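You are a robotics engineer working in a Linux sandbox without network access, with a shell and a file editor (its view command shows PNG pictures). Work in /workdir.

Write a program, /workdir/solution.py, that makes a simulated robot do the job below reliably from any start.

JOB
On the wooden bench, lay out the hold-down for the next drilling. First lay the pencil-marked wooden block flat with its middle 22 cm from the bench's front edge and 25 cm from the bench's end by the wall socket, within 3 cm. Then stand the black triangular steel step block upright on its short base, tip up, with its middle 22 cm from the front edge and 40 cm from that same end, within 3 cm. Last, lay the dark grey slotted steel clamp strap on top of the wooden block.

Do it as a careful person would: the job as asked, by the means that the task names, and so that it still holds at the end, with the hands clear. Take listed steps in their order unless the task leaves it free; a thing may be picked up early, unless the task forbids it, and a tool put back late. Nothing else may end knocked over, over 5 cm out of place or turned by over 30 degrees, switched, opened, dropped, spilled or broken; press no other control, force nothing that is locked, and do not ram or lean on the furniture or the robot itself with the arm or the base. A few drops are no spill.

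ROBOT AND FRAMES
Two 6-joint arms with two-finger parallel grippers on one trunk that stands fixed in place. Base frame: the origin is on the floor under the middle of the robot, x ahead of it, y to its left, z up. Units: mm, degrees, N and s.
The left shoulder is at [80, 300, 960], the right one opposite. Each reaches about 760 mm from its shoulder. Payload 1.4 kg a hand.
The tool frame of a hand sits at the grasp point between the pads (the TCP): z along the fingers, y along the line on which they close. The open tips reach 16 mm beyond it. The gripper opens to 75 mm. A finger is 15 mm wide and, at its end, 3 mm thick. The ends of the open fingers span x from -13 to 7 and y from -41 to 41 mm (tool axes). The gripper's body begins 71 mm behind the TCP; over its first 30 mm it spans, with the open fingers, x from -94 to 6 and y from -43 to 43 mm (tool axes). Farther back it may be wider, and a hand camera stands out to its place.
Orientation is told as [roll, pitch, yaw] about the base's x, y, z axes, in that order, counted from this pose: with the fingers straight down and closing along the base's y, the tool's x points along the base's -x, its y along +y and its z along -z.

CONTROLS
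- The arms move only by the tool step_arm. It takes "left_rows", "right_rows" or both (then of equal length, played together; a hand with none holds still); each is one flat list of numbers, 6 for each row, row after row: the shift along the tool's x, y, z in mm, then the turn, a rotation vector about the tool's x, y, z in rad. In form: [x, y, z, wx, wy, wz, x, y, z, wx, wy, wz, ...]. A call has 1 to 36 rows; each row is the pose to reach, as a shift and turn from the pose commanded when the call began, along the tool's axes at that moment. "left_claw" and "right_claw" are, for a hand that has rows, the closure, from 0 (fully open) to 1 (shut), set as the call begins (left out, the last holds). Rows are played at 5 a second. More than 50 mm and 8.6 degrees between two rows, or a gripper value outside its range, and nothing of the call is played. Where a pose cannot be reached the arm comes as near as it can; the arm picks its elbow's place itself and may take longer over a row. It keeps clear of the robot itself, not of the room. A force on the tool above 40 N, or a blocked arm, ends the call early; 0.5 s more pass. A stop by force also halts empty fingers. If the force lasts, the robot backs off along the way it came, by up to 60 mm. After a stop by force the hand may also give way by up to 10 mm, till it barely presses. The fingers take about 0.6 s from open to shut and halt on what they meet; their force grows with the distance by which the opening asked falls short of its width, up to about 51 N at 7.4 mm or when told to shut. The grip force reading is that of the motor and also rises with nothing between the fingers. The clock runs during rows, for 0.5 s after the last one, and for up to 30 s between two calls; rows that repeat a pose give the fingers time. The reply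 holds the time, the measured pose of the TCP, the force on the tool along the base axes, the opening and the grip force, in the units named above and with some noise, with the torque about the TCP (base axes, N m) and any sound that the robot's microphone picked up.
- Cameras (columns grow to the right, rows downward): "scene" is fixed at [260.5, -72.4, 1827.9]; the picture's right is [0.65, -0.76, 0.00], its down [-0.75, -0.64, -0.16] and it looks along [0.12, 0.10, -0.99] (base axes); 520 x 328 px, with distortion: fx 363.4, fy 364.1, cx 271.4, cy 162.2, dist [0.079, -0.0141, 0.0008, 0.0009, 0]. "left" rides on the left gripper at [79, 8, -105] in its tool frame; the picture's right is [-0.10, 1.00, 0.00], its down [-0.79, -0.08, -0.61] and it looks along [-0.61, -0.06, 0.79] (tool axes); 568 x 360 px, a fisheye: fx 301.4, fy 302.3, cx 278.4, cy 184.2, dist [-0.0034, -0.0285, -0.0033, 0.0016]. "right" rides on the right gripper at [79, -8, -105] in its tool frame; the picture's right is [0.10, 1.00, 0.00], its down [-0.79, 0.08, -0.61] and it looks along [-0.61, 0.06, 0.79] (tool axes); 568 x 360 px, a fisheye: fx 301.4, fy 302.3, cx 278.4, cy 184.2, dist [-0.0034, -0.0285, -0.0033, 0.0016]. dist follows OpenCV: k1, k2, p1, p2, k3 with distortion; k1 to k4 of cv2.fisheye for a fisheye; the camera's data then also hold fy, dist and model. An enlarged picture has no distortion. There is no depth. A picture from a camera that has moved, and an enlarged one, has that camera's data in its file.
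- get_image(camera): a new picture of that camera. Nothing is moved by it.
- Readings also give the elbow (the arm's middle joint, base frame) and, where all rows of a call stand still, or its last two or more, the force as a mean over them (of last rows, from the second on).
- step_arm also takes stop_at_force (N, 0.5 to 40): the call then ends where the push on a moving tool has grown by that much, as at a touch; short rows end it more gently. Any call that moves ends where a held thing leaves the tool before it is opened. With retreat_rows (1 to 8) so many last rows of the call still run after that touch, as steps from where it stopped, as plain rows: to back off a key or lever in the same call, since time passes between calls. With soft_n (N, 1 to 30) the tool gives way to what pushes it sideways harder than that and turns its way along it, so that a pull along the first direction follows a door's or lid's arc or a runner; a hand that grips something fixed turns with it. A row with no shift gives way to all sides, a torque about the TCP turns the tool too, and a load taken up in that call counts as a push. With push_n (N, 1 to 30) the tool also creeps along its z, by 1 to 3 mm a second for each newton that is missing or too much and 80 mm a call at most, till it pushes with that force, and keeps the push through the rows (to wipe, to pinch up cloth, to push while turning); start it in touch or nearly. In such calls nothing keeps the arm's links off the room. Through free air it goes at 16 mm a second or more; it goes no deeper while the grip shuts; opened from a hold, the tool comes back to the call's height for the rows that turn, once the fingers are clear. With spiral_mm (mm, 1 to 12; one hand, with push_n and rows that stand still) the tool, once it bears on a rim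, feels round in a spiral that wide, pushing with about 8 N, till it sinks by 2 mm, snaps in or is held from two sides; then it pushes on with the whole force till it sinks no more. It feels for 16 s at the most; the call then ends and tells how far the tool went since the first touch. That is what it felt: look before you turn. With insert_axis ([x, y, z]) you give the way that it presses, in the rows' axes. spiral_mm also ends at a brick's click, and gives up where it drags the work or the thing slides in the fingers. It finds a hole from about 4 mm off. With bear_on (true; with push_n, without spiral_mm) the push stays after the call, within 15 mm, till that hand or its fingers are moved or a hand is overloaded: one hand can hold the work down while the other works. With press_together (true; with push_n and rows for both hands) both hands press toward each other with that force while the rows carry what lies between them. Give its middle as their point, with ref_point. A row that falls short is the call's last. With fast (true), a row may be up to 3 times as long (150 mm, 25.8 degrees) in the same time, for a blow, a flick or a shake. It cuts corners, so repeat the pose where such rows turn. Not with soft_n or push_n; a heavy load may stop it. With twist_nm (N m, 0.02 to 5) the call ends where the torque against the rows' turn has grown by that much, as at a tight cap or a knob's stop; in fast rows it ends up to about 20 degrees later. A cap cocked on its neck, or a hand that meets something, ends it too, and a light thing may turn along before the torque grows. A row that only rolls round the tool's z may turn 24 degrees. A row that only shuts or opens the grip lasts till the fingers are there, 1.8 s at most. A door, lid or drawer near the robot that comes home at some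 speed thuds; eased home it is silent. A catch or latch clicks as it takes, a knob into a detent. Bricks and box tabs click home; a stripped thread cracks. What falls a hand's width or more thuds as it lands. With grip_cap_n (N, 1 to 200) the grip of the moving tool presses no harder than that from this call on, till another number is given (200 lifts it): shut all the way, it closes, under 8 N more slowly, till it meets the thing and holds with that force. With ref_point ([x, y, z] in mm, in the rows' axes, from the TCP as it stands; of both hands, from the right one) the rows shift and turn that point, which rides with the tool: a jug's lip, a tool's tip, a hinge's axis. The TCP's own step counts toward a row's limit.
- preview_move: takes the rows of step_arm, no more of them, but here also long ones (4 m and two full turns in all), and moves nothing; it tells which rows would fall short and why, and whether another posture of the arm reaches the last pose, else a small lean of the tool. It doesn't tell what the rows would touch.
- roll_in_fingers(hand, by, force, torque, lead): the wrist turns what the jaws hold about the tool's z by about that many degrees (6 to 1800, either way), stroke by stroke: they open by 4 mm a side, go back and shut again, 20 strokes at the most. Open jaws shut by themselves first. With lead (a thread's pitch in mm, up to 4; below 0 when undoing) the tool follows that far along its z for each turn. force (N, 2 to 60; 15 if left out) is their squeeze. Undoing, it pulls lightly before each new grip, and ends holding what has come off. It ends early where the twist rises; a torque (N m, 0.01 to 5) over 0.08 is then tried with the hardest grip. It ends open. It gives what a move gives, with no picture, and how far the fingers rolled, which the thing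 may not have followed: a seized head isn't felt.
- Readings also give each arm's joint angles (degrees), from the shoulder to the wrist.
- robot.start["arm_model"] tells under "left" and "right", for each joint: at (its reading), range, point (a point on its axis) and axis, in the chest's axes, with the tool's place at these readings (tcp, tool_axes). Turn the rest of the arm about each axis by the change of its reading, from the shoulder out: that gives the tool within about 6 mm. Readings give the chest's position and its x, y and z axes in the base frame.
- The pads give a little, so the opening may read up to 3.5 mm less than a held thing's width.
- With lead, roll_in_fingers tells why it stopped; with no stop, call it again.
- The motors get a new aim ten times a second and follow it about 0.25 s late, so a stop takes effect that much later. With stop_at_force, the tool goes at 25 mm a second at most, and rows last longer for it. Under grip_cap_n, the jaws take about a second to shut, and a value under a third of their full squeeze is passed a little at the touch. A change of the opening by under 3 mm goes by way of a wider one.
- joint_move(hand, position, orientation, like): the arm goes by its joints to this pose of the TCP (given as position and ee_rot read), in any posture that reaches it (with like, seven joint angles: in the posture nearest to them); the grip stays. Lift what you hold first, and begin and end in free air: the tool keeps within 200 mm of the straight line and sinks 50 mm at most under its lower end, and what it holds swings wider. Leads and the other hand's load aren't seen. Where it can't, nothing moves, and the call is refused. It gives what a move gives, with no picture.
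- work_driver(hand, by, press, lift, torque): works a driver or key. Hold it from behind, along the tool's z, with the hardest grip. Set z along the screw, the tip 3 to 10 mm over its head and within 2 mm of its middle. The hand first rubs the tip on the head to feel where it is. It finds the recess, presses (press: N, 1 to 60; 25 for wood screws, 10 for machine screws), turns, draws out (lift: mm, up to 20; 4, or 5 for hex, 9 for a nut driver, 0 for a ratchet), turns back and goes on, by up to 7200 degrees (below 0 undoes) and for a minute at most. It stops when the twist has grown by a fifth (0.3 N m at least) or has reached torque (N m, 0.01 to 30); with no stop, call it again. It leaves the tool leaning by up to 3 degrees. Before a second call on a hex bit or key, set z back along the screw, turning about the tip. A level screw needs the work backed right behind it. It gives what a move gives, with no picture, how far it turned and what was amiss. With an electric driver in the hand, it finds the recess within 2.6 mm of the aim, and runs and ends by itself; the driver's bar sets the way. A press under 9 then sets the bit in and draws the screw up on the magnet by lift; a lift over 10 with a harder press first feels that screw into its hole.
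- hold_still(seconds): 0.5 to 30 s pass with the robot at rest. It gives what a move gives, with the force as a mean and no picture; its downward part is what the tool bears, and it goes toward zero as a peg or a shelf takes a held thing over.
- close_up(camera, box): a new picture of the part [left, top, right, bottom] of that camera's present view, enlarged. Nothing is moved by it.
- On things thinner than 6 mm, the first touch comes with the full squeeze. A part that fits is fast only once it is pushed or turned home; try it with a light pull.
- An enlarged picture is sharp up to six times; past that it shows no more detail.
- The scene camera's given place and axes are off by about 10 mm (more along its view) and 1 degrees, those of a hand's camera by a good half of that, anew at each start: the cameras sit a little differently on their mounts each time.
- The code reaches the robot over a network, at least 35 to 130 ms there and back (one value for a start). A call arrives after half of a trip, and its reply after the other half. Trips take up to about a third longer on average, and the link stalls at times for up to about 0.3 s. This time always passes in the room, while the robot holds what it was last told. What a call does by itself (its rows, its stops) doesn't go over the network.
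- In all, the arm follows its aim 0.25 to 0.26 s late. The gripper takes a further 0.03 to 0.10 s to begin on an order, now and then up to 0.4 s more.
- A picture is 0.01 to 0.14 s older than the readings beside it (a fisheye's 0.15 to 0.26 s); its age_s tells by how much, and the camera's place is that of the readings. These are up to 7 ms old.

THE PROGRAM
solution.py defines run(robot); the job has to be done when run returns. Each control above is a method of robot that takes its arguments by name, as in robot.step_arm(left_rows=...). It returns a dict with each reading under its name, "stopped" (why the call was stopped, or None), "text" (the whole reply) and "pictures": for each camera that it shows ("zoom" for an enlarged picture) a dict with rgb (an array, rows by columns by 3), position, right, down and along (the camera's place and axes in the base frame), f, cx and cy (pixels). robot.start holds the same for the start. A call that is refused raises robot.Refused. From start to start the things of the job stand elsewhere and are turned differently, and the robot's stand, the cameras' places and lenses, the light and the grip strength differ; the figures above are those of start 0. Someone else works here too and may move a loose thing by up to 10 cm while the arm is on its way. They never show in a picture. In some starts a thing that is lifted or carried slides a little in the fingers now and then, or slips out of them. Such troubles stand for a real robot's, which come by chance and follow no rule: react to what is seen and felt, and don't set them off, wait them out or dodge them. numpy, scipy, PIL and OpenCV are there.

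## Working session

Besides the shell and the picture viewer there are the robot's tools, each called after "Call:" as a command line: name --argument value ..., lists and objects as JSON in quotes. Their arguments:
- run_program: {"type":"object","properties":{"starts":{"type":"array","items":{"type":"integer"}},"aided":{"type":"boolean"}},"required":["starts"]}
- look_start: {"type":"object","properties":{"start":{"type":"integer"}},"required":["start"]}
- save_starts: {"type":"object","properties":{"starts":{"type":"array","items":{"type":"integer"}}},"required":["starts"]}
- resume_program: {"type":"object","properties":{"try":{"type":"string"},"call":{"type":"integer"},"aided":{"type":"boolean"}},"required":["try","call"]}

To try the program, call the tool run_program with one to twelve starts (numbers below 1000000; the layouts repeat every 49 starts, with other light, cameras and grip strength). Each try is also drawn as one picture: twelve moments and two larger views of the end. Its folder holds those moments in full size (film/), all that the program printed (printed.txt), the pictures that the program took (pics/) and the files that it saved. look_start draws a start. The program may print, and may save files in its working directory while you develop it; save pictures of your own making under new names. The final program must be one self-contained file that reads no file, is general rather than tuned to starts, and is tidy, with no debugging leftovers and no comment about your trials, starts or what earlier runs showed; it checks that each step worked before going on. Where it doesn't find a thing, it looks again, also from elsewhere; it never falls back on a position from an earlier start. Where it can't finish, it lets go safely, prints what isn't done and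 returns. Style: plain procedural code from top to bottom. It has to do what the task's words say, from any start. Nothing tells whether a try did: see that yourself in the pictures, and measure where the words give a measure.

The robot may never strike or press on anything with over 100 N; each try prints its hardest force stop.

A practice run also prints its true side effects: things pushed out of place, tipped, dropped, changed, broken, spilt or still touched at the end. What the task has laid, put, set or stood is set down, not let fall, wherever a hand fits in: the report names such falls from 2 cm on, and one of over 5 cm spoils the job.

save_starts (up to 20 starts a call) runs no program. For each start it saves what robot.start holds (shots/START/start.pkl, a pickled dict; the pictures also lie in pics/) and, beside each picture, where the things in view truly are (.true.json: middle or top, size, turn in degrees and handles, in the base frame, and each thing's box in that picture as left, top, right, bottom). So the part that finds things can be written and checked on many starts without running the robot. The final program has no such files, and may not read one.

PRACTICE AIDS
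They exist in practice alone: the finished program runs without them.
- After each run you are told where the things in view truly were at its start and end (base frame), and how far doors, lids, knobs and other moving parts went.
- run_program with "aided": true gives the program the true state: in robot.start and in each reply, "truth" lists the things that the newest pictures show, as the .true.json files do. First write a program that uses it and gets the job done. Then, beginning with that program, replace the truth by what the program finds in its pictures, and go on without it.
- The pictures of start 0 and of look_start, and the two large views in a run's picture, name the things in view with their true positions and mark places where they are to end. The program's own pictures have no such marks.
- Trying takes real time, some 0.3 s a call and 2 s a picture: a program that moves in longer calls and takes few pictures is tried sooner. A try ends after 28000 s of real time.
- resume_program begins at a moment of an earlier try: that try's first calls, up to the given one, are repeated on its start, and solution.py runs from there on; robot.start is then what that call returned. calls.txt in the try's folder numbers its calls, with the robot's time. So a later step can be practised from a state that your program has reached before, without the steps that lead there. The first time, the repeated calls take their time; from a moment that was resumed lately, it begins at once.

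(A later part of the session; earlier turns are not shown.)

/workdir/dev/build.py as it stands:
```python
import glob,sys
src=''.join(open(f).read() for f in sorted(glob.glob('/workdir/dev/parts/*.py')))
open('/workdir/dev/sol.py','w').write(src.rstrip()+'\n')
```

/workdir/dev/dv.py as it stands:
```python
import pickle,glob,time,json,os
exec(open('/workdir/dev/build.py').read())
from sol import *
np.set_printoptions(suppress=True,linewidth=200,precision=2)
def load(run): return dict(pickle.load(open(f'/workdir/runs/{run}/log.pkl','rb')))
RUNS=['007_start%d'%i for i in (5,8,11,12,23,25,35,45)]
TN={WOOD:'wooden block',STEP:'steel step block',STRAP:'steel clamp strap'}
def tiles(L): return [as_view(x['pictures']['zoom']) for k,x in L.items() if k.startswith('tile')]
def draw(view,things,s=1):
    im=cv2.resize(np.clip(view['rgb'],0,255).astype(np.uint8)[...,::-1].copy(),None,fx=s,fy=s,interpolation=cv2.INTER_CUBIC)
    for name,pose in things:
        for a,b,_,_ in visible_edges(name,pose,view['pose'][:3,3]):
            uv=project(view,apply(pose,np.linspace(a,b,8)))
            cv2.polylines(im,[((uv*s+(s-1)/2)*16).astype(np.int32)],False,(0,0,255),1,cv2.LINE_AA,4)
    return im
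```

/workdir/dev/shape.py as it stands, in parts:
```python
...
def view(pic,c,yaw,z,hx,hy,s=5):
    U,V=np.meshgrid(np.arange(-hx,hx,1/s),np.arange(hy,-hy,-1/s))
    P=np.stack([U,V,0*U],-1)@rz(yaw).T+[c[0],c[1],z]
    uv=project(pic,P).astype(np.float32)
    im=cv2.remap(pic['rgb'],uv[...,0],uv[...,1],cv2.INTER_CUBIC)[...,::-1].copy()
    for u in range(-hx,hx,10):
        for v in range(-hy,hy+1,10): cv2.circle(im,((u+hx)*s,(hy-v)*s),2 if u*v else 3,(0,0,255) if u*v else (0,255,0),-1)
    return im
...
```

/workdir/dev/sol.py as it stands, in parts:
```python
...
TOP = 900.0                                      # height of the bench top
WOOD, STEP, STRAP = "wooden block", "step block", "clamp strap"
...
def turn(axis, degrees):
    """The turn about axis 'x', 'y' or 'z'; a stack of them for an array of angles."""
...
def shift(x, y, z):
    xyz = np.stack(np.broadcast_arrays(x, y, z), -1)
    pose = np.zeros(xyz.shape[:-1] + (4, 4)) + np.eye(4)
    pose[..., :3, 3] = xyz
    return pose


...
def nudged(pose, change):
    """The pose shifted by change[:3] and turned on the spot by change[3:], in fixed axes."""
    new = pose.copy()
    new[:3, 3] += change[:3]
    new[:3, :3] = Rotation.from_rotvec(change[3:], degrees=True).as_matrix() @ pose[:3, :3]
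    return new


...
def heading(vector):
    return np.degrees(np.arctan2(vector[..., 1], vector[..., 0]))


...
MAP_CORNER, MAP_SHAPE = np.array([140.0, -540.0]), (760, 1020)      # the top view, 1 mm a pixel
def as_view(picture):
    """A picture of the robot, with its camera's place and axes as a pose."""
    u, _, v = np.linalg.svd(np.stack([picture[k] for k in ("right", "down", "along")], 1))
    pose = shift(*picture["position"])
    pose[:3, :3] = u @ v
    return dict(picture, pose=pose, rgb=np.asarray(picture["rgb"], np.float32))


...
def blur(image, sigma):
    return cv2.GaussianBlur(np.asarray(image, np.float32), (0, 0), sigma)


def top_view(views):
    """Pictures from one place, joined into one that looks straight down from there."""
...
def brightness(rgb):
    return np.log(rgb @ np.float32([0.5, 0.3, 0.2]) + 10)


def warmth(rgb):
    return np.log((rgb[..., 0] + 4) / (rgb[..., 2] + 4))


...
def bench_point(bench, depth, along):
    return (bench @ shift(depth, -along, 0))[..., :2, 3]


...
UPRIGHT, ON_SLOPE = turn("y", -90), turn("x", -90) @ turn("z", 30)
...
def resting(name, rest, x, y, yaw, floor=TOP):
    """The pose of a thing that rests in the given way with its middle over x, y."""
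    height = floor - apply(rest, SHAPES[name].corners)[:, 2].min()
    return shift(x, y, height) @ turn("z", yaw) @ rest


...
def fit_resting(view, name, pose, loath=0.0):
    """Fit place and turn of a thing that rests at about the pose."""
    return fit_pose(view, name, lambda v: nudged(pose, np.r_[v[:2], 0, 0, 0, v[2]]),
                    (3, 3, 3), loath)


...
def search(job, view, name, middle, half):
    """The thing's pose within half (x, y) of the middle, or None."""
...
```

Call:
run_program --starts '[4,6,7,9,10,13,14,16,17,25,27,30]' --aided true

```text
start 4: the program ran to its end; ended at 268 s after 147 calls; force stops 0; side effects: none; picture: runs/022_start4/film.png
truly, at the start (base frame, mm): wooden block middle [454.0, 205.0, 909.0], turned 0.0 degrees; side bench top top [693.0, -450.0, 900.0], turned -90.0 degrees; steel step block middle [428.0, -37.0, 913.0], turned -176.0 degrees; steel clamp strap middle [570.0, -226.0, 910.0], turned -57.0 degrees; left side bench drawer middle [566.0, -121.0, 778.0], slid to 0.0 (shut 0.0, open 415.0); microfibre cloth middle [570.0, -508.0, 903.0], its own corners [[451.0, -642.0, 903.0], [694.0, -629.0, 904.0], [684.0, -383.0, 903.0], [440.0, -395.0, 904.0]], 100% lying open; spare cap screw middle [468.0, -690.0, 916.0], turned 0.0 degrees
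truly, at the end (base frame, mm): wooden block middle [591.0, 50.0, 909.0], turned 5.0 degrees; side bench top top [693.0, -450.0, 900.0], turned -90.0 degrees; steel step block middle [585.0, -99.0, 942.0], turned 111.0 degrees; steel clamp strap middle [587.0, 54.0, 928.0], turned -79.0 degrees; spare cap screw middle [468.0, -690.0, 916.0], turned 0.0 degrees; microfibre cloth middle [570.0, -508.0, 903.0], its own corners [[451.0, -642.0, 903.0], [694.0, -629.0, 904.0], [684.0, -383.0, 903.0], [440.0, -395.0, 904.0]], 100% lying open
truly, parts that move: left side bench drawer slides from 0 (shut) to 415 (open) mm: 0 at the start, 0 to 0 on the way, 0 at the end; pack two catch turns from 0 (shut) to 9 (open) degrees: -0 at the start, -0 to -0 on the way, -0 at the end; g clamp screw turns from 5000 (shut) to 0 (open) degrees: -0 at the start, -0 to -0 on the way, -0 at the end

start 6: the program ran to its end; ended at 308 s after 164 calls; force stops 0; side effects: none; picture: runs/022_start6/film.png
truly, at the start (base frame, mm): wooden block middle [477.0, 163.0, 909.0], turned 0.0 degrees; side bench top top [693.0, -400.0, 900.0], turned -90.0 degrees; steel step block middle [428.0, 13.0, 913.0], turned -176.0 degrees; steel clamp strap middle [503.0, -179.0, 910.0], turned 143.0 degrees; microfibre cloth middle [570.0, -458.0, 903.0], its own corners [[451.0, -592.0, 903.0], [694.0, -579.0, 904.0], [684.0, -333.0, 903.0], [440.0, -345.0, 904.0]], 100% lying open; left side bench drawer middle [566.0, -71.0, 778.0], slid to 0.0 (shut 0.0, open 415.0); spare cap screw middle [468.0, -640.0, 916.0], turned 0.0 degrees
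truly, at the end (base frame, mm): wooden block middle [590.0, 102.0, 909.0], turned 6.0 degrees; side bench top top [693.0, -400.0, 900.0], turned -90.0 degrees; steel step block middle [582.0, -42.0, 942.0], turned 111.0 degrees; steel clamp strap middle [588.0, 97.0, 928.0], turned 96.0 degrees; spare cap screw middle [468.0, -640.0, 916.0], turned 0.0 degrees; microfibre cloth middle [570.0, -458.0, 903.0], its own corners [[451.0, -592.0, 903.0], [694.0, -579.0, 904.0], [684.0, -333.0, 903.0], [440.0, -345.0, 904.0]], 100% lying open
truly, parts that move: left side bench drawer slides from 0 (shut) to 415 (open) mm: 0 at the start, 0 to 0 on the way, 0 at the end; pack two catch turns from 0 (shut) to 9 (open) degrees: -0 at the start, -0 to -0 on the way, -0 at the end; g clamp screw turns from 5000 (shut) to 0 (open) degrees: -0 at the start, -0 to -0 on the way, -0 at the end; g clamp pad slides from -25 (shut) to 42 (open) mm: -0 at the start, -0 to -0 on the way, -0 at the end

start 7: the program ran to its end; ended at 259 s after 147 calls; force stops 0; side effects: none; picture: runs/022_start7/film.png
truly, at the start (base frame, mm): wooden block middle [548.0, 147.0, 909.0], turned 0.0 degrees; side bench top top [743.0, -500.0, 900.0], turned -90.0 degrees; steel step block middle [478.0, -87.0, 913.0], turned -176.0 degrees; steel clamp strap middle [567.0, -345.0, 910.0], turned -150.0 degrees; left side bench drawer middle [616.0, -171.0, 778.0], slid to 0.0 (shut 0.0, open 415.0); microfibre cloth middle [620.0, -558.0, 903.0], its own corners [[501.0, -692.0, 903.0], [744.0, -679.0, 904.0], [734.0, -433.0, 903.0], [490.0, -445.0, 904.0]], 100% lying open
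truly, at the end (base frame, mm): wooden block middle [640.0, 1.0, 909.0], turned -5.0 degrees; side bench top top [743.0, -500.0, 900.0], turned -90.0 degrees; steel step block middle [637.0, -147.0, 942.0], turned 92.0 degrees; steel clamp strap middle [625.0, 8.0, 928.0], turned -85.0 degrees
truly, parts that move: left side bench drawer slides from 0 (shut) to 415 (open) mm: 0 at the start, 0 to 0 on the way, 0 at the end; pack two catch turns from 0 (shut) to 9 (open) degrees: -0 at the start, -0 to -0 on the way, -0 at the end; g clamp screw turns from 5000 (shut) to 0 (open) degrees: -0 at the start, -0 to -0 on the way, -0 at the end; g clamp pad slides from -25 (shut) to 42 (open) mm: -0 at the start, -0 to -0 on the way, -0 at the end

start 9: the program ran to its end; ended at 1350 s after 683 calls; force stops 0; side effects: none; picture: runs/022_start9/film.png
truly, at the start (base frame, mm): wooden block middle [517.0, 20.0, 909.0], turned 0.0 degrees; side bench top top [693.0, -500.0, 900.0], turned -90.0 degrees; steel step block middle [428.0, -87.0, 913.0], turned -176.0 degrees; steel clamp strap middle [535.0, -205.0, 910.0], turned -90.0 degrees; left side bench drawer middle [566.0, -171.0, 778.0], slid to 0.0 (shut 0.0, open 415.0); microfibre cloth middle [570.0, -558.0, 903.0], its own corners [[451.0, -692.0, 903.0], [694.0, -679.0, 904.0], [684.0, -433.0, 903.0], [440.0, -445.0, 904.0]], 100% lying open
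truly, at the end (base frame, mm): wooden block middle [591.0, 0.0, 909.0], turned 6.0 degrees; side bench top top [693.0, -500.0, 900.0], turned -90.0 degrees; steel step block middle [588.0, -196.0, 913.0], turned 96.0 degrees; steel clamp strap middle [448.0, -112.0, 910.0], turned 24.0 degrees; microfibre cloth middle [570.0, -558.0, 903.0], its own corners [[451.0, -692.0, 903.0], [694.0, -679.0, 904.0], [684.0, -433.0, 903.0], [440.0, -445.0, 904.0]], 100% lying open
truly, parts that move: left side bench drawer slides from 0 (shut) to 415 (open) mm: 0 at the start, 0 to 0 on the way, 0 at the end; pack two catch turns from 0 (shut) to 9 (open) degrees: -0 at the start, -0 to -0 on the way, -0 at the end; g clamp screw turns from 5000 (shut) to 0 (open) degrees: -0 at the start, -0 to -0 on the way, -0 at the end; g clamp pad slides from -25 (shut) to 42 (open) mm: -0 at the start, -0 to -0 on the way, -0 at the end

start 10: the program ran to its end; ended at 337 s after 183 calls; force stops 0; side effects: none; picture: runs/022_start10/film.png
truly, at the start (base frame, mm): wooden block middle [463.0, 170.0, 909.0], turned 0.0 degrees; side bench top top [693.0, -400.0, 900.0], turned -90.0 degrees; steel step block middle [428.0, 13.0, 913.0], turned -176.0 degrees; steel clamp strap middle [458.0, -217.0, 910.0], turned 72.0 degrees; microfibre cloth middle [570.0, -458.0, 903.0], its own corners [[451.0, -592.0, 903.0], [694.0, -579.0, 904.0], [684.0, -333.0, 903.0], [440.0, -345.0, 904.0]], 100% lying open; left side bench drawer middle [566.0, -71.0, 778.0], slid to 0.0 (shut 0.0, open 415.0); spare cap screw middle [468.0, -640.0, 916.0], turned 0.0 degrees
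truly, at the end (base frame, mm): wooden block middle [590.0, 98.0, 909.0], turned 1.0 degrees; side bench top top [693.0, -400.0, 900.0], turned -90.0 degrees; steel step block middle [587.0, -52.0, 942.0], turned 117.0 degrees; steel clamp strap middle [595.0, 96.0, 928.0], turned -90.0 degrees; microfibre cloth middle [570.0, -458.0, 903.0], its own corners [[451.0, -592.0, 903.0], [694.0, -579.0, 904.0], [684.0, -333.0, 903.0], [440.0, -345.0, 904.0]], 100% lying open
truly, parts that move: left side bench drawer slides from 0 (shut) to 415 (open) mm: 0 at the start, 0 to 0 on the way, 0 at the end; pack two catch turns from 0 (shut) to 9 (open) degrees: -0 at the start, -0 to -0 on the way, -0 at the end; g clamp screw turns from 5000 (shut) to 0 (open) degrees: -0 at the start, -0 to -0 on the way, -0 at the end; g clamp pad slides from -25 (shut) to 42 (open) mm: -0 at the start, -0 to -0 on the way, -0 at the end

start 13: the program ran to its end; ended at 272 s after 155 calls; force stops 0; side effects: none; picture: runs/022_start13/film.png
truly, at the start (base frame, mm): wooden block middle [473.0, 144.0, 909.0], turned 0.0 degrees; side bench top top [693.0, -500.0, 900.0], turned -90.0 degrees; steel step block middle [428.0, -87.0, 913.0], turned -176.0 degrees; steel clamp strap middle [496.0, -328.0, 910.0], turned -109.0 degrees; left side bench drawer middle [566.0, -171.0, 778.0], slid to 0.0 (shut 0.0, open 415.0); microfibre cloth middle [570.0, -558.0, 903.0], its own corners [[451.0, -692.0, 903.0], [694.0, -679.0, 904.0], [684.0, -433.0, 903.0], [440.0, -445.0, 904.0]], 100% lying open
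truly, at the end (base frame, mm): wooden block middle [595.0, 4.0, 909.0], turned -3.0 degrees; side bench top top [693.0, -500.0, 900.0], turned -90.0 degrees; steel step block middle [586.0, -156.0, 942.0], turned 113.0 degrees; steel clamp strap middle [603.0, 2.0, 928.0], turned -88.0 degrees; spare cap screw middle [468.0, -740.0, 916.0], turned 0.0 degrees
truly, parts that move: left side bench drawer slides from 0 (shut) to 415 (open) mm: 0 at the start, 0 to 0 on the way, 0 at the end; pack two catch turns from 0 (shut) to 9 (open) degrees: -0 at the start, -0 to -0 on the way, -0 at the end; g clamp screw turns from 5000 (shut) to 0 (open) degrees: -0 at the start, -0 to -0 on the way, -0 at the end; g clamp pad slides from -25 (shut) to 42 (open) mm: -0 at the start, -0 to -0 on the way, -0 at the end

start 14: the program ran to its end; ended at 280 s after 155 calls; force stops 0; side effects: none; picture: runs/022_start14/film.png
truly, at the start (base frame, mm): wooden block middle [500.0, 152.0, 909.0], turned 0.0 degrees; side bench top top [693.0, -450.0, 900.0], turned -90.0 degrees; steel step block middle [428.0, -37.0, 913.0], turned -176.0 degrees; steel clamp strap middle [628.0, -297.0, 910.0], turned -42.0 degrees; left side bench drawer middle [566.0, -121.0, 778.0], slid to 0.0 (shut 0.0, open 415.0); microfibre cloth middle [570.0, -508.0, 903.0], its own corners [[451.0, -642.0, 903.0], [694.0, -629.0, 904.0], [684.0, -383.0, 903.0], [440.0, -395.0, 904.0]], 100% lying open; spare cap screw middle [468.0, -690.0, 916.0], turned 0.0 degrees
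truly, at the end (base frame, mm): wooden block middle [591.0, 45.0, 909.0], turned 7.0 degrees; side bench top top [693.0, -450.0, 900.0], turned -90.0 degrees; steel step block middle [587.0, -100.0, 942.0], turned 139.0 degrees; steel clamp strap middle [588.0, 48.0, 928.0], turned -79.0 degrees; microfibre cloth middle [570.0, -508.0, 903.0], its own corners [[451.0, -642.0, 903.0], [694.0, -629.0, 904.0], [684.0, -383.0, 903.0], [440.0, -395.0, 904.0]], 100% lying open
truly, parts that move: left side bench drawer slides from 0 (shut) to 415 (open) mm: 0 at the start, 0 to 0 on the way, 0 at the end; pack two catch turns from 0 (shut) to 9 (open) degrees: -0 at the start, -0 to -0 on the way, -0 at the end; g clamp screw turns from 5000 (shut) to 0 (open) degrees: -0 at the start, -0 to -0 on the way, -0 at the end; g clamp pad slides from -25 (shut) to 42 (open) mm: -0 at the start, -0 to -0 on the way, -0 at the end

start 16: the program ran to its end; ended at 343 s after 164 calls; force stops 0; side effects: none; picture: runs/022_start16/film.png
truly, at the start (base frame, mm): wooden block middle [439.0, 67.0, 909.0], turned 0.0 degrees; side bench top top [643.0, -500.0, 900.0], turned -90.0 degrees; steel step block middle [378.0, -87.0, 913.0], turned -176.0 degrees; steel clamp strap middle [614.0, -249.0, 910.0], turned 48.0 degrees; microfibre cloth middle [520.0, -558.0, 903.0], its own corners [[401.0, -692.0, 903.0], [644.0, -679.0, 904.0], [634.0, -433.0, 903.0], [390.0, -445.0, 904.0]], 100% lying open; spare cap screw middle [418.0, -740.0, 916.0], turned 0.0 degrees
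truly, at the end (base frame, mm): wooden block middle [537.0, 0.0, 909.0], turned 6.0 degrees; side bench top top [643.0, -500.0, 900.0], turned -90.0 degrees; steel step block middle [533.0, -155.0, 942.0], turned 115.0 degrees; steel clamp strap middle [535.0, 0.0, 928.0], turned 96.0 degrees; spare cap screw middle [418.0, -740.0, 916.0], turned 0.0 degrees; microfibre cloth middle [520.0, -558.0, 903.0], its own corners [[401.0, -692.0, 903.0], [644.0, -679.0, 904.0], [634.0, -433.0, 903.0], [390.0, -445.0, 904.0]], 100% lying open
truly, parts that move: pack two catch turns from 0 (shut) to 9 (open) degrees: -0 at the start, -0 to -0 on the way, -0 at the end; left side bench drawer slides from 0 (shut) to 415 (open) mm: 0 at the start, 0 to 0 on the way, 0 at the end; g clamp screw turns from 5000 (shut) to 0 (open) degrees: -0 at the start, -0 to -0 on the way, -0 at the end; g clamp pad slides from -25 (shut) to 42 (open) mm: -0 at the start, -0 to -0 on the way, -0 at the end

start 17: the program ran to its end; ended at 279 s after 144 calls; force stops 0; side effects: none; picture: runs/022_start17/film.png
truly, at the start (base frame, mm): wooden block middle [521.0, 88.0, 909.0], turned 0.0 degrees; side bench top top [693.0, -500.0, 900.0], turned -90.0 degrees; steel step block middle [428.0, -87.0, 913.0], turned -176.0 degrees; steel clamp strap middle [550.0, -229.0, 910.0], turned 109.0 degrees; left side bench drawer middle [566.0, -171.0, 778.0], slid to 0.0 (shut 0.0, open 415.0); microfibre cloth middle [570.0, -558.0, 903.0], its own corners [[451.0, -692.0, 903.0], [694.0, -679.0, 904.0], [684.0, -433.0, 903.0], [440.0, -445.0, 904.0]], 100% lying open
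truly, at the end (base frame, mm): wooden block middle [588.0, -2.0, 909.0], turned 0.0 degrees; side bench top top [693.0, -500.0, 900.0], turned -90.0 degrees; steel step block middle [585.0, -151.0, 942.0], turned 111.0 degrees; steel clamp strap middle [584.0, 0.0, 928.0], turned 90.0 degrees; spare cap screw middle [468.0, -740.0, 916.0], turned 0.0 degrees; microfibre cloth middle [570.0, -558.0, 903.0], its own corners [[451.0, -692.0, 903.0], [694.0, -679.0, 904.0], [684.0, -433.0, 903.0], [440.0, -445.0, 904.0]], 100% lying open
truly, parts that move: left side bench drawer slides from 0 (shut) to 415 (open) mm: 0 at the start, 0 to 0 on the way, 0 at the end; pack two catch turns from 0 (shut) to 9 (open) degrees: -0 at the start, -0 to -0 on the way, -0 at the end; g clamp screw turns from 5000 (shut) to 0 (open) degrees: -0 at the start, -0 to -0 on the way, -0 at the end; g clamp pad slides from -25 (shut) to 42 (open) mm: -0 at the start, -0 to -0 on the way, -0 at the end

start 25: the program ran to its end; ended at 413 s after 238 calls; force stops 0; side effects: none; picture: runs/022_start25/film.png
truly, at the start (base frame, mm): wooden block middle [597.0, 193.0, 909.0], turned 0.0 degrees; side bench top top [793.0, -350.0, 900.0], turned -90.0 degrees; steel step block middle [528.0, 63.0, 913.0], turned -176.0 degrees; steel clamp strap middle [517.0, -198.0, 910.0], turned -51.0 degrees; microfibre cloth middle [670.0, -408.0, 903.0], its own corners [[551.0, -542.0, 903.0], [794.0, -529.0, 904.0], [784.0, -283.0, 903.0], [540.0, -295.0, 904.0]], 100% lying open; spare cap screw middle [568.0, -590.0, 916.0], turned 0.0 degrees; left side bench drawer middle [666.0, -21.0, 778.0], slid to 0.0 (shut 0.0, open 415.0)
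truly, at the end (base frame, mm): wooden block middle [685.0, 147.0, 909.0], turned 6.0 degrees; side bench top top [793.0, -350.0, 900.0], turned -90.0 degrees; steel step block middle [685.0, -6.0, 942.0], turned -119.0 degrees; steel clamp strap middle [684.0, 140.0, 928.0], turned -90.0 degrees
truly, parts that move: left side bench drawer slides from 0 (shut) to 415 (open) mm: 0 at the start, 0 to 0 on the way, 0 at the end; pack two catch turns from 0 (shut) to 9 (open) degrees: -0 at the start, -0 to -0 on the way, -0 at the end; g clamp screw turns from 5000 (shut) to 0 (open) degrees: -0 at the start, -0 to -0 on the way, -0 at the end; g clamp pad slides from -25 (shut) to 42 (open) mm: -0 at the start, -0 to -0 on the way, -0 at the end

start 27: the program ran to its end; ended at 345 s after 184 calls; force stops 0; side effects: none; picture: runs/022_start27/film.png
truly, at the start (base frame, mm): wooden block middle [473.0, 243.0, 909.0], turned 0.0 degrees; side bench top top [693.0, -450.0, 900.0], turned -90.0 degrees; steel step block middle [428.0, -37.0, 913.0], turned -176.0 degrees; steel clamp strap middle [647.0, -261.0, 910.0], turned -177.0 degrees; left side bench drawer middle [566.0, -121.0, 778.0], slid to 0.0 (shut 0.0, open 415.0); microfibre cloth middle [570.0, -508.0, 903.0], its own corners [[451.0, -642.0, 903.0], [694.0, -629.0, 904.0], [684.0, -383.0, 903.0], [440.0, -395.0, 904.0]], 100% lying open; spare cap screw middle [468.0, -690.0, 916.0], turned 0.0 degrees
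truly, at the end (base frame, mm): wooden block middle [588.0, 48.0, 909.0], turned 6.0 degrees; side bench top top [693.0, -450.0, 900.0], turned -90.0 degrees; steel step block middle [590.0, -94.0, 942.0], turned 100.0 degrees; steel clamp strap middle [570.0, 50.0, 928.0], turned 101.0 degrees; microfibre cloth middle [570.0, -508.0, 903.0], its own corners [[451.0, -642.0, 903.0], [694.0, -629.0, 904.0], [684.0, -383.0, 903.0], [440.0, -395.0, 904.0]], 100% lying open
truly, parts that move: left side bench drawer slides from 0 (shut) to 415 (open) mm: 0 at the start, 0 to 0 on the way, 0 at the end; pack two catch turns from 0 (shut) to 9 (open) degrees: -0 at the start, -0 to -0 on the way, -0 at the end; g clamp screw turns from 5000 (shut) to 0 (open) degrees: -0 at the start, -0 to -0 on the way, -0 at the end; g clamp pad slides from -25 (shut) to 42 (open) mm: -0 at the start, -0 to -0 on the way, -0 at the end

start 30: the program ran to its end; ended at 355 s after 202 calls; force stops 0; side effects: none; picture: runs/022_start30/film.png
truly, at the start (base frame, mm): wooden block middle [507.0, 227.0, 909.0], turned 0.0 degrees; side bench top top [693.0, -450.0, 900.0], turned -90.0 degrees; steel step block middle [428.0, -37.0, 913.0], turned -176.0 degrees; steel clamp strap middle [622.0, -223.0, 910.0], turned -178.0 degrees; microfibre cloth middle [570.0, -508.0, 903.0], its own corners [[451.0, -642.0, 903.0], [694.0, -629.0, 904.0], [684.0, -383.0, 903.0], [440.0, -395.0, 904.0]], 100% lying open; left side bench drawer middle [566.0, -121.0, 778.0], slid to 0.0 (shut 0.0, open 415.0); spare cap screw middle [468.0, -690.0, 916.0], turned 0.0 degrees
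truly, at the end (base frame, mm): wooden block middle [584.0, 44.0, 909.0], turned 0.0 degrees; side bench top top [693.0, -450.0, 900.0], turned -90.0 degrees; steel step block middle [585.0, -104.0, 942.0], turned 99.0 degrees; steel clamp strap middle [570.0, 45.0, 928.0], turned 96.0 degrees; spare cap screw middle [468.0, -690.0, 916.0], turned 0.0 degrees; microfibre cloth middle [570.0, -508.0, 903.0], its own corners [[451.0, -642.0, 903.0], [694.0, -629.0, 904.0], [684.0, -383.0, 903.0], [440.0, -395.0, 904.0]], 100% lying open
truly, parts that move: left side bench drawer slides from 0 (shut) to 415 (open) mm: 0 at the start, 0 to 0 on the way, 0 at the end; pack two catch turns from 0 (shut) to 9 (open) degrees: -0 at the start, -0 to -0 on the way, -0 at the end; g clamp screw turns from 5000 (shut) to 0 (open) degrees: -0 at the start, -0 to -0 on the way, -0 at the end; g clamp pad slides from -25 (shut) to 42 (open) mm: -0 at the start, -0 to -0 on the way, -0 at the end
```

```bash
cd /workdir/runs; grep -v "look . True" 022_start9/out.txt | grep -v " pre \| down w" | cut -c1-125 | head -34; for d in 022*; do echo $d $(grep -c PINCH $d/out.txt) pinches $(grep -c MOVE $d/out.txt) moves; grep "Trouble" $d/out.txt | cut -c1-75| sort | uniq -c; done
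```

```text
#23 bench [401. 243.] -1.0 lift 6
#23 PLACES strp 164,453 z0 y-1 r0 | wood 147,226 z0 y-1 r0 | step 60,334 z0 y-176 r0
#23 MOVE right wood 220,250 z0 y5 r0 c1 t40  h20 0s
#32 took w 49.3 [-0.2  0.1 -0.4] T[517.0, 21.0, 909.0] y0.0 t0 [900.0, 919.0]
#35 over w 49.3 [-0.   0.6  0.2] T[590.0, -2.0, 912.0] y6.0 t1 [902.0, 922.0]
#49 PLACES strp 164,453 z0 y-1 r0 | wood 221,245 z0 y6 r0 | step 60,334 z0 y-176 r0
#49 PINCH left c0.0 7s
#59 took w 19.6 [-1.2  0.2 -1. ] T[428.0, -87.0, 913.0] y99.0 t90 [900.0, 925.0]
#62 over w 19.6 [ 2.9 -1.7  0.7] T[461.0, -87.0, 944.0] y-178.0 t15 [900.0, 988.0]
#76 PLACES strp 164,453 z0 y-1 r0 | wood 221,245 z0 y6 r0 | step 96,334 z-0 y3 r2
#76 MOVE right step 220,400 z-0 y-93 r2 c1 t40  h20 5s
#87 took w 25.3 [-0.5  0.5  0.9] T[466.0, -88.0, 942.0] y-177.0 t0 [900.0, 984.0]
#94 over w 25.3 [0.3 0.6 3.1] T[587.0, -152.0, 947.0] y87.0 t0 [905.0, 989.0]
#107 PLACES strp 164,453 z0 y-1 r0 | wood 221,245 z0 y6 r0 | step 144,451 z0 y-8 r3
#107 MOVE right step 120,360 z0 y-8 r3 c3 t20  h20 8s
Trouble: the step block is no longer where it was
#130 PLACES strp 164,453 z0 y-1 r0 | wood 221,245 z0 y6 r0 | step 219,399 z0 y-94 r2
#130 MOVE right strp 160,480 z0 y-46 r0 c8 t30  h20 9s
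#140 took w 26.6 [-0.4 -0.4  1. ] T[535.0, -204.0, 910.0] y-90.0 t0 [900.0, 920.0]
#143 over w 26.6 [ 1.7 -0.   2.3] T[532.0, -232.0, 915.0] y-135.0 t0 [905.0, 925.0]
#160 PLACES strp 162,479 z0 y-46 r0 | wood 221,245 z0 y6 r0 | step 219,398 z0 y-93 r2
#160 MOVE right strp 221,245 z18 y6 r0 c1 t45  h38 0s
#170 took w 26.6 [ 0.4  0.3 -0.5] T[531.0, -232.0, 910.0] y-135.0 t0 [900.0, 920.0]
#173 over w 26.6 [ 2.   1.7 -0.7] T[598.0, 4.0, 929.0] y-83.0 t0 [918.0, 939.0]
#191 PLACES strp 227,240 z18 y8 r0 | step 191,245 z0 y101 r2 | wood 225,244 z0 y6 r0
#191 MOVE right step 220,400 z0 y71 r2 c1 t40  h44 0s
Trouble: the step block is no longer where it was
#206 PLACES strp 227,240 z18 y8 r0 | step 191,245 z0 y101 r2 | wood 224,244 z0 y6 r0
#206 MOVE right step 220,400 z0 y101 r2 c1 t50  h44 0s
Trouble: the step block is no longer where it was
#229 PLACES strp 227,240 z18 y8 r0 | step 191,245 z0 y101 r2 | wood 224,244 z0 y5 r0
#229 MOVE right step 220,400 z0 y113 r2 c2 t50  h44 0s
Trouble: the step block is no longer where it was
#252 PLACES strp 227,240 z18 y8 r0 | step 191,245 z0 y101 r2 | wood 224,244 z0 y6 r0
022_start10 1 pinches 5 moves
      1 Trouble: the wooden block is no longer where it was
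022_start13 1 pinches 4 moves
      1 Trouble: the wooden block is no longer where it was
022_start14 2 pinches 3 moves
      1 Trouble: the step block is no longer where it was
022_start16 1 pinches 4 moves
      1 Trouble: the clamp strap is no longer where it was
022_start17 1 pinches 3 moves
022_start25 1 pinches 7 moves
      1 Trouble: the clamp strap is no longer where it was
      2 Trouble: the fingers did not get hold of the clamp strap
022_start27 1 pinches 5 moves
      1 Trouble: the wooden block is no longer where it was
022_start30 1 pinches 5 moves
      1 Trouble: the wooden block is no longer where it was
022_start4 1 pinches 4 moves
      1 Trouble: the wooden block is no longer where it was
022_start6 1 pinches 4 moves
022_start7 1 pinches 3 moves
022_start9 1 pinches 23 moves
      1 Trouble: stopped in row 1 (left hand): the held thing left the tool; the co
      4 Trouble: the step block is no longer where it was
```

```bash
cd /workdir/runs; grep -A8 "#94 \|#173 " 022_start9/mv.txt | head -0; grep "fit step" 022_start9/mv.txt | head -24 | awk '{printf "%s %s %s %s | ",$4,$6,$8,$9}'; echo; for d in 021* 022*; do echo -n "$d: "; grep "fit step.* r2" $d/mv.txt | awk '{printf "%s ",$4}' | cut -c1-60; echo; done | grep -v "^$"; grep -v "look . True" 022_start9/out.txt | grep -v " pre \| down w" | cut -c1-125 | sed -n '35,56p'
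```

```text
0.94 60,331 y-177 r0 | 0.94 60,334 y-176 r0 | 0.94 60,334 y-176 r0 | 0.88 96,334 y3 r2 | 0.74 221,398 y-91 r2 | 0.54 191,447 y26 r0 | 0.54 190,459 y-28 r1 | 0.61 137,447 y72 r2 | 0.75 144,451 y-8 r3 | 0.74 139,453 y-2 r4 | 0.74 144,451 y-8 r3 | 0.54 191,447 y26 r0 | 0.53 191,459 y-28 r1 | 0.61 137,447 y73 r2 | 0.74 144,451 y-8 r3 | 0.74 140,453 y-2 r4 | 0.69 144,451 y-1 r3 | 0.54 241,378 y46 r0 | 0.58 236,381 y164 r1 | 0.84 219,399 y-94 r2 | 0.71 235,393 y-175 r3 | 0.77 148,451 y178 r4 | 0.75 221,398 y-91 r2 | 0.55 139,469 y165 r0 | 
021_start0: 0.93 0.94 0.94 
021_start1: 0.52 0.95 1.00 1.00 1.00 1.00 
021_start15: 0.99 0.99 1.00 1.00 
021_start19: 0.96 0.99 0.99 
021_start25: 0.88 0.90 0.85 0.85 0.85 0.85 0.85 0.85 0.85 
021_start27: 
021_start3: 0.93 0.97 0.97 
021_start42: 1.00 0.90 0.90 0.90 0.90 0.91 
022_start10: 0.88 0.99 0.99 0.99 
022_start13: 0.78 0.89 0.89 
022_start14: 1.00 0.90 0.90 
022_start16: 0.93 0.99 0.99 0.99 
022_start17: 0.94 0.99 0.99 
022_start25: 0.88 0.87 0.87 0.87 0.87 0.87 0.87 
022_start27: 1.00 0.89 0.89 
022_start30: 0.97 0.97 0.97 
022_start4: 1.00 1.00 0.92 0.92 
022_start6: 0.99 0.96 0.96 0.96 
022_start7: 0.94 0.94 0.98 0.98 
022_start9: 0.88 0.74 0.61 0.61 0.84 0.75 0.53 0.93 0.74 0.84 0.84 0.84 
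#252 MOVE right step 220,400 z0 y113 r2 c2 t40  h44 0s
#267 took w 26.4 [ 1.5 -0.5 -0. ] T[588.0, -151.0, 942.0] y87.0 t0 [900.0, 984.0]
#275 over w 26.4 [ 9.6  1.8 10.1] T[588.0, -196.0, 913.0] y65.0 t90 [900.0, 925.0]
#288 PLACES strp 255,367 z0 y-5 r0 | step 217,444 z0 y-87 r1 | wood 221,245 z0 y6 r0
#288 MOVE right strp 80,360 z0 y70 r0 c15 t30  h44 1s
#298 took w 26.8 [1.8 0.8 0.9] T[627.0, -118.0, 910.0] y-93.0 t0 [900.0, 920.0]
#304 over w 26.8 [1.1 1.1 5.1] T[452.0, -111.0, 916.0] y-19.0 t3 [902.0, 930.0]
#318 PLACES strp 86,354 z0 y70 r0 | step 217,444 z0 y-87 r1 | wood 221,245 z0 y6 r0
#318 MOVE right strp 80,360 z0 y85 r0 c0 t25  h20 1s
#329 took w 26.8 [-0.9 -0.6 -0.3] T[454.0, -107.0, 910.0] y-19.0 t0 [900.0, 920.0]
#332 over w 26.8 [ 0.5 -0.3  1.2] T[450.0, -110.0, 915.0] y-5.0 t1 [904.0, 926.0]
#346 PLACES strp 81,356 z0 y84 r0 | step 217,444 z0 y-87 r1 | wood 221,245 z0 y6 r0
#346 MOVE right strp 80,360 z0 y99 r0 c0 t25  h20 1s
#356 took w 26.8 [ 0.  -0.3  0.7] T[450.0, -110.0, 910.0] y-5.0 t0 [900.0, 920.0]
#359 over w 26.8 [0.9 1.1 2.7] T[451.0, -109.0, 916.0] y10.0 t0 [905.0, 926.0]
#373 PLACES strp 80,355 z0 y99 r0 | step 217,444 z0 y-87 r1 | wood 221,245 z0 y6 r0
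#373 MOVE right strp 80,360 z0 y84 r0 c0 t25  h20 1s
#384 took w 26.6 [-0.5  0.5  0.1] T[450.0, -109.0, 910.0] y10.0 t0 [900.0, 920.0]
#387 over w 26.6 [1.5 0.6 1.6] T[451.0, -112.0, 915.0] y-5.0 t0 [905.0, 925.0]
#401 PLACES strp 82,360 z0 y84 r0 | step 217,444 z0 y-87 r1 | wood 221,245 z0 y6 r0
#401 MOVE right strp 80,360 z0 y84 r0 c0 t25  h20 1s
#414 took w 26.8 [-1.1 -0.1 -1.1] T[450.0, -113.0, 910.0] y-5.0 t0 [900.0, 920.0]
```

```bash
cd /workdir/dev; cat > t_surv.py <<'E'
from dv import *
import sys
def surveys(d):
    """all top views of a run, with the truth at that time"""
    L=pickle.load(open(d+'/log.pkl','rb'));out=[];cur=[];truth={}
    for i,(n,k,r) in enumerate(L+[('end',0,{})]):
        if n=='close_up': cur.append(as_view(r['pictures']['zoom']))
        elif cur: out.append((i-1,cur,dict(truth)));cur=[]
        truth.update({t['name']:t for t in r.get('truth') or []})
    return L[0][2],out
if __name__=='__main__':
    st,S=surveys('../runs/'+sys.argv[1]);ims=[]
    for i,views,truth in S:
        if str(i) in sys.argv[2:]:
            top=top_view(views);c=(np.array([560,-100])-MAP_CORNER).astype(int)
            im=top['rgb'][c[0]-130:c[0]+130,c[1]-190:c[1]+170][::-1,::-1,::-1]
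            ims.append(cv2.resize(np.clip(im,0,255).astype(np.uint8),None,fx=1.6,fy=1.6,interpolation=cv2.INTER_CUBIC))
    cv2.imwrite('/tmp/a.png',np.hstack(ims))
E
python t_surv.py 022_start9 107 191
```

```text
(no output)
```

View /tmp/a.png

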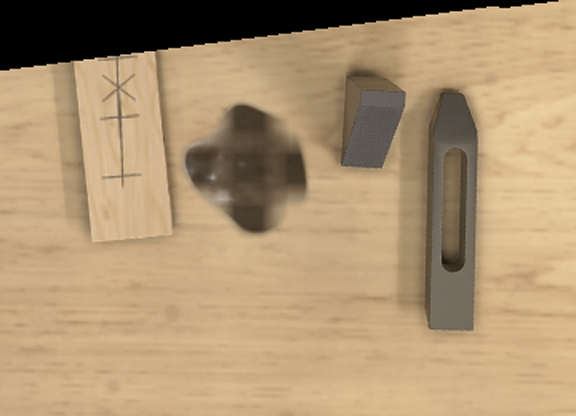

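```bash
cd /workdir/dev; cat > t_c.py <<'E'
from t_surv import *
import sol,re
from concurrent.futures import ProcessPoolExecutor as PP
def variants(rgb):
    b,w=brightness(rgb),warmth(rgb);seen=rgb[...,0]>5
    wb=np.percentile(w[seen],75)
    return [(b+3*w)/.25,(b+3*np.minimum(w,wb-.03))/.25,(b+2*np.minimum(w,wb-.06))/.2,(b+1.5*np.minimum(w,wb))/.2]
def one(d):
    st,S=surveys(d);out=[]
    lines=[l for l in open(d+'/out.txt') if 'PLACES' in l]
    bl=[l for l in open(d+'/out.txt') if ' bench ' in l][0]
    x,y,a,lift=map(float,re.findall(r'-?\d+\.?\d*',bl.split('bench')[1]))
    B=shift(x,y,TOP)@turn('z',a)
    for i,views,truth in S[1:7]:
        l=[l for l in lines if l.startswith('#%d '%i)]
        m=l and re.search(r'step (\d+),(\d+) z-?0 y(-?\d+) r(2)',l[0])
        if not m: continue
        de,al,yaw,r=map(int,m.groups())
        top=top_view([dict(v,pose=shift(0,0,lift)@v['pose']) for v in views])
        P=resting(STEP,UPRIGHT,*bench_point(B,de,al),0);P=nudged(P,(0,0,0,0,0,yaw-heading(P[:3,2])))
        row=[]
        for k in range(4):
            sol.contrast_image=lambda view,name,sigma:variants(blur(view['rgb'],max(sigma,.6)))[k]
            row.append(fit_resting(top,STEP,P)[0])
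        out.append((d[8:],i,row))
    return out
with PP(8) as ex: R=sum(ex.map(one,sorted(glob.glob('../runs/02[12]*'))),[])
A=np.array([r[2] for r in R]);print(len(A),A.min(0),np.percentile(A,10,0),np.median(A,0))
for r in R:
    if min(r[2])<.82: print(r[0],r[1],np.array(r[2]))
E
nproc; python t_c.py
```

```text
2
59 [0.78 0.82 0.76 0.8 ] [0.88 0.9  0.92 0.92] [0.95 0.96 0.97 0.98]
022_start13 97 [0.78 0.82 0.85 0.85]
022_start16 81 [0.93 0.87 0.76 0.8 ]
```

```bash
cd /workdir/dev; sed -e 's/^with PP.*//; /^A=np/,$d' t_c.py > /tmp/t_c2.py; cat >> /tmp/t_c2.py <<'E'
st,S=surveys('../runs/022_start9');B=shift(401,243,TOP)@turn('z',-1)
for i,views,truth in S[3:7]:
    top=top_view([dict(v,pose=shift(0,0,6)@v['pose']) for v in views])
    P=resting(STEP,UPRIGHT,*bench_point(B,219,399),0);P=nudged(P,(0,0,0,0,0,-94-heading(P[:3,2])));row=[]
    for k in range(4):
        sol.contrast_image=lambda view,name,sigma:variants(blur(view['rgb'],max(sigma,.6)))[k]
        row.append(fit_resting(top,STEP,P)[0])
    print(i,np.array(row))
E
cp /tmp/t_c2.py t_c2.py; python t_c2.py; cat t_plan.py
```

```text
107 [0.74 0.79 0.83 0.83]
126 [0.75 0.79 0.83 0.82]
156 [0.75 0.79 0.83 0.83]
187 [0.74 0.79 0.83 0.83]
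from dv import *
import sys
def mkjob(i):
    s=pickle.load(open(f'../shots/{i}/start.pkl','rb'))
    T={t['name']:t for t in json.load(open(f'../shots/{i}/pics/000_scene.true.json'))['things']}
    top=T['side bench top'];B=shift(*top['top'])@turn('z',top['yaw']+90)@shift(-323,750,0)
    yaw={WOOD:T[TN[WOOD]]['yaw'],STEP:top['yaw']+90-176,STRAP:T[TN[STRAP]]['yaw']+90}
    return SimpleNamespace(hands={h:new_hand(s,h) for h in SIDE},bench=B,moves=dict.fromkeys(SHAPES,0),troubles=0,free_radius=np.full(MAP_SHAPE,99.),
        places={n:resting(n,FLAT,*T[TN[n]]['centre'][:2],yaw[n]) for n in SHAPES})
import sol
def fake(job,m):
    if m.pinch is not None: job.places[STEP]=stood_up(job.places[STEP]);print('^'+m.hand.side[0],'c%.1f |'%m.cost,end=' ');return
    t=m.end@m.grip;g=mass_point(m.name,inverse(m.grip))
    print(f"{m.name[:2]}{'' if m.lifted else '~%.0f'%(wrapped(2*heading(m.grip[:3,1])+180)/2)}:{m.hand.side[0]} c{m.cost:.0f} t{np.degrees(np.arcsin(-t[2,0])):.0f} d{length((t[:3,3]-mass_point(m.name,m.end))[:2]):.0f} @%.0f,%.0f"%on_bench(job.bench,m.end[:3,3]),end=' ')
    if m.name==STRAP: print('a%.0f'%(wrapped(2*(heading(m.end[:3,0])-heading(job.places[WOOD][:3,0])))/2),end=' ')
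    print('|',end=' ')
    job.places[m.name]=m.end
sol.carry=sol.stand_up=fake
def sim(job):
    t=time.time()
    for k in range(8):
        if not not_done(job): break
        try: work_on(job,not_done(job)[0])
        except Trouble as e: p=job.places[STRAP];d=p[:2,3]-shoulder('right')[:2];print('FAIL',not_done(job)[0],p[:2,3],'r%.0f az%.0f'%(length(d),wrapped(2*(heading(p[:3,0])-heading(d)))/2),np.round(on_bench(job.bench,p[:3,3])),end=' ');break
    print('%.0fs'%(time.time()-t),flush=True)
if __name__=='__main__':
  for i in (map(int,sys.argv[1:]) if sys.argv[1:] else range(49)):
    print(i,end=' ');sim(mkjob(i))
```

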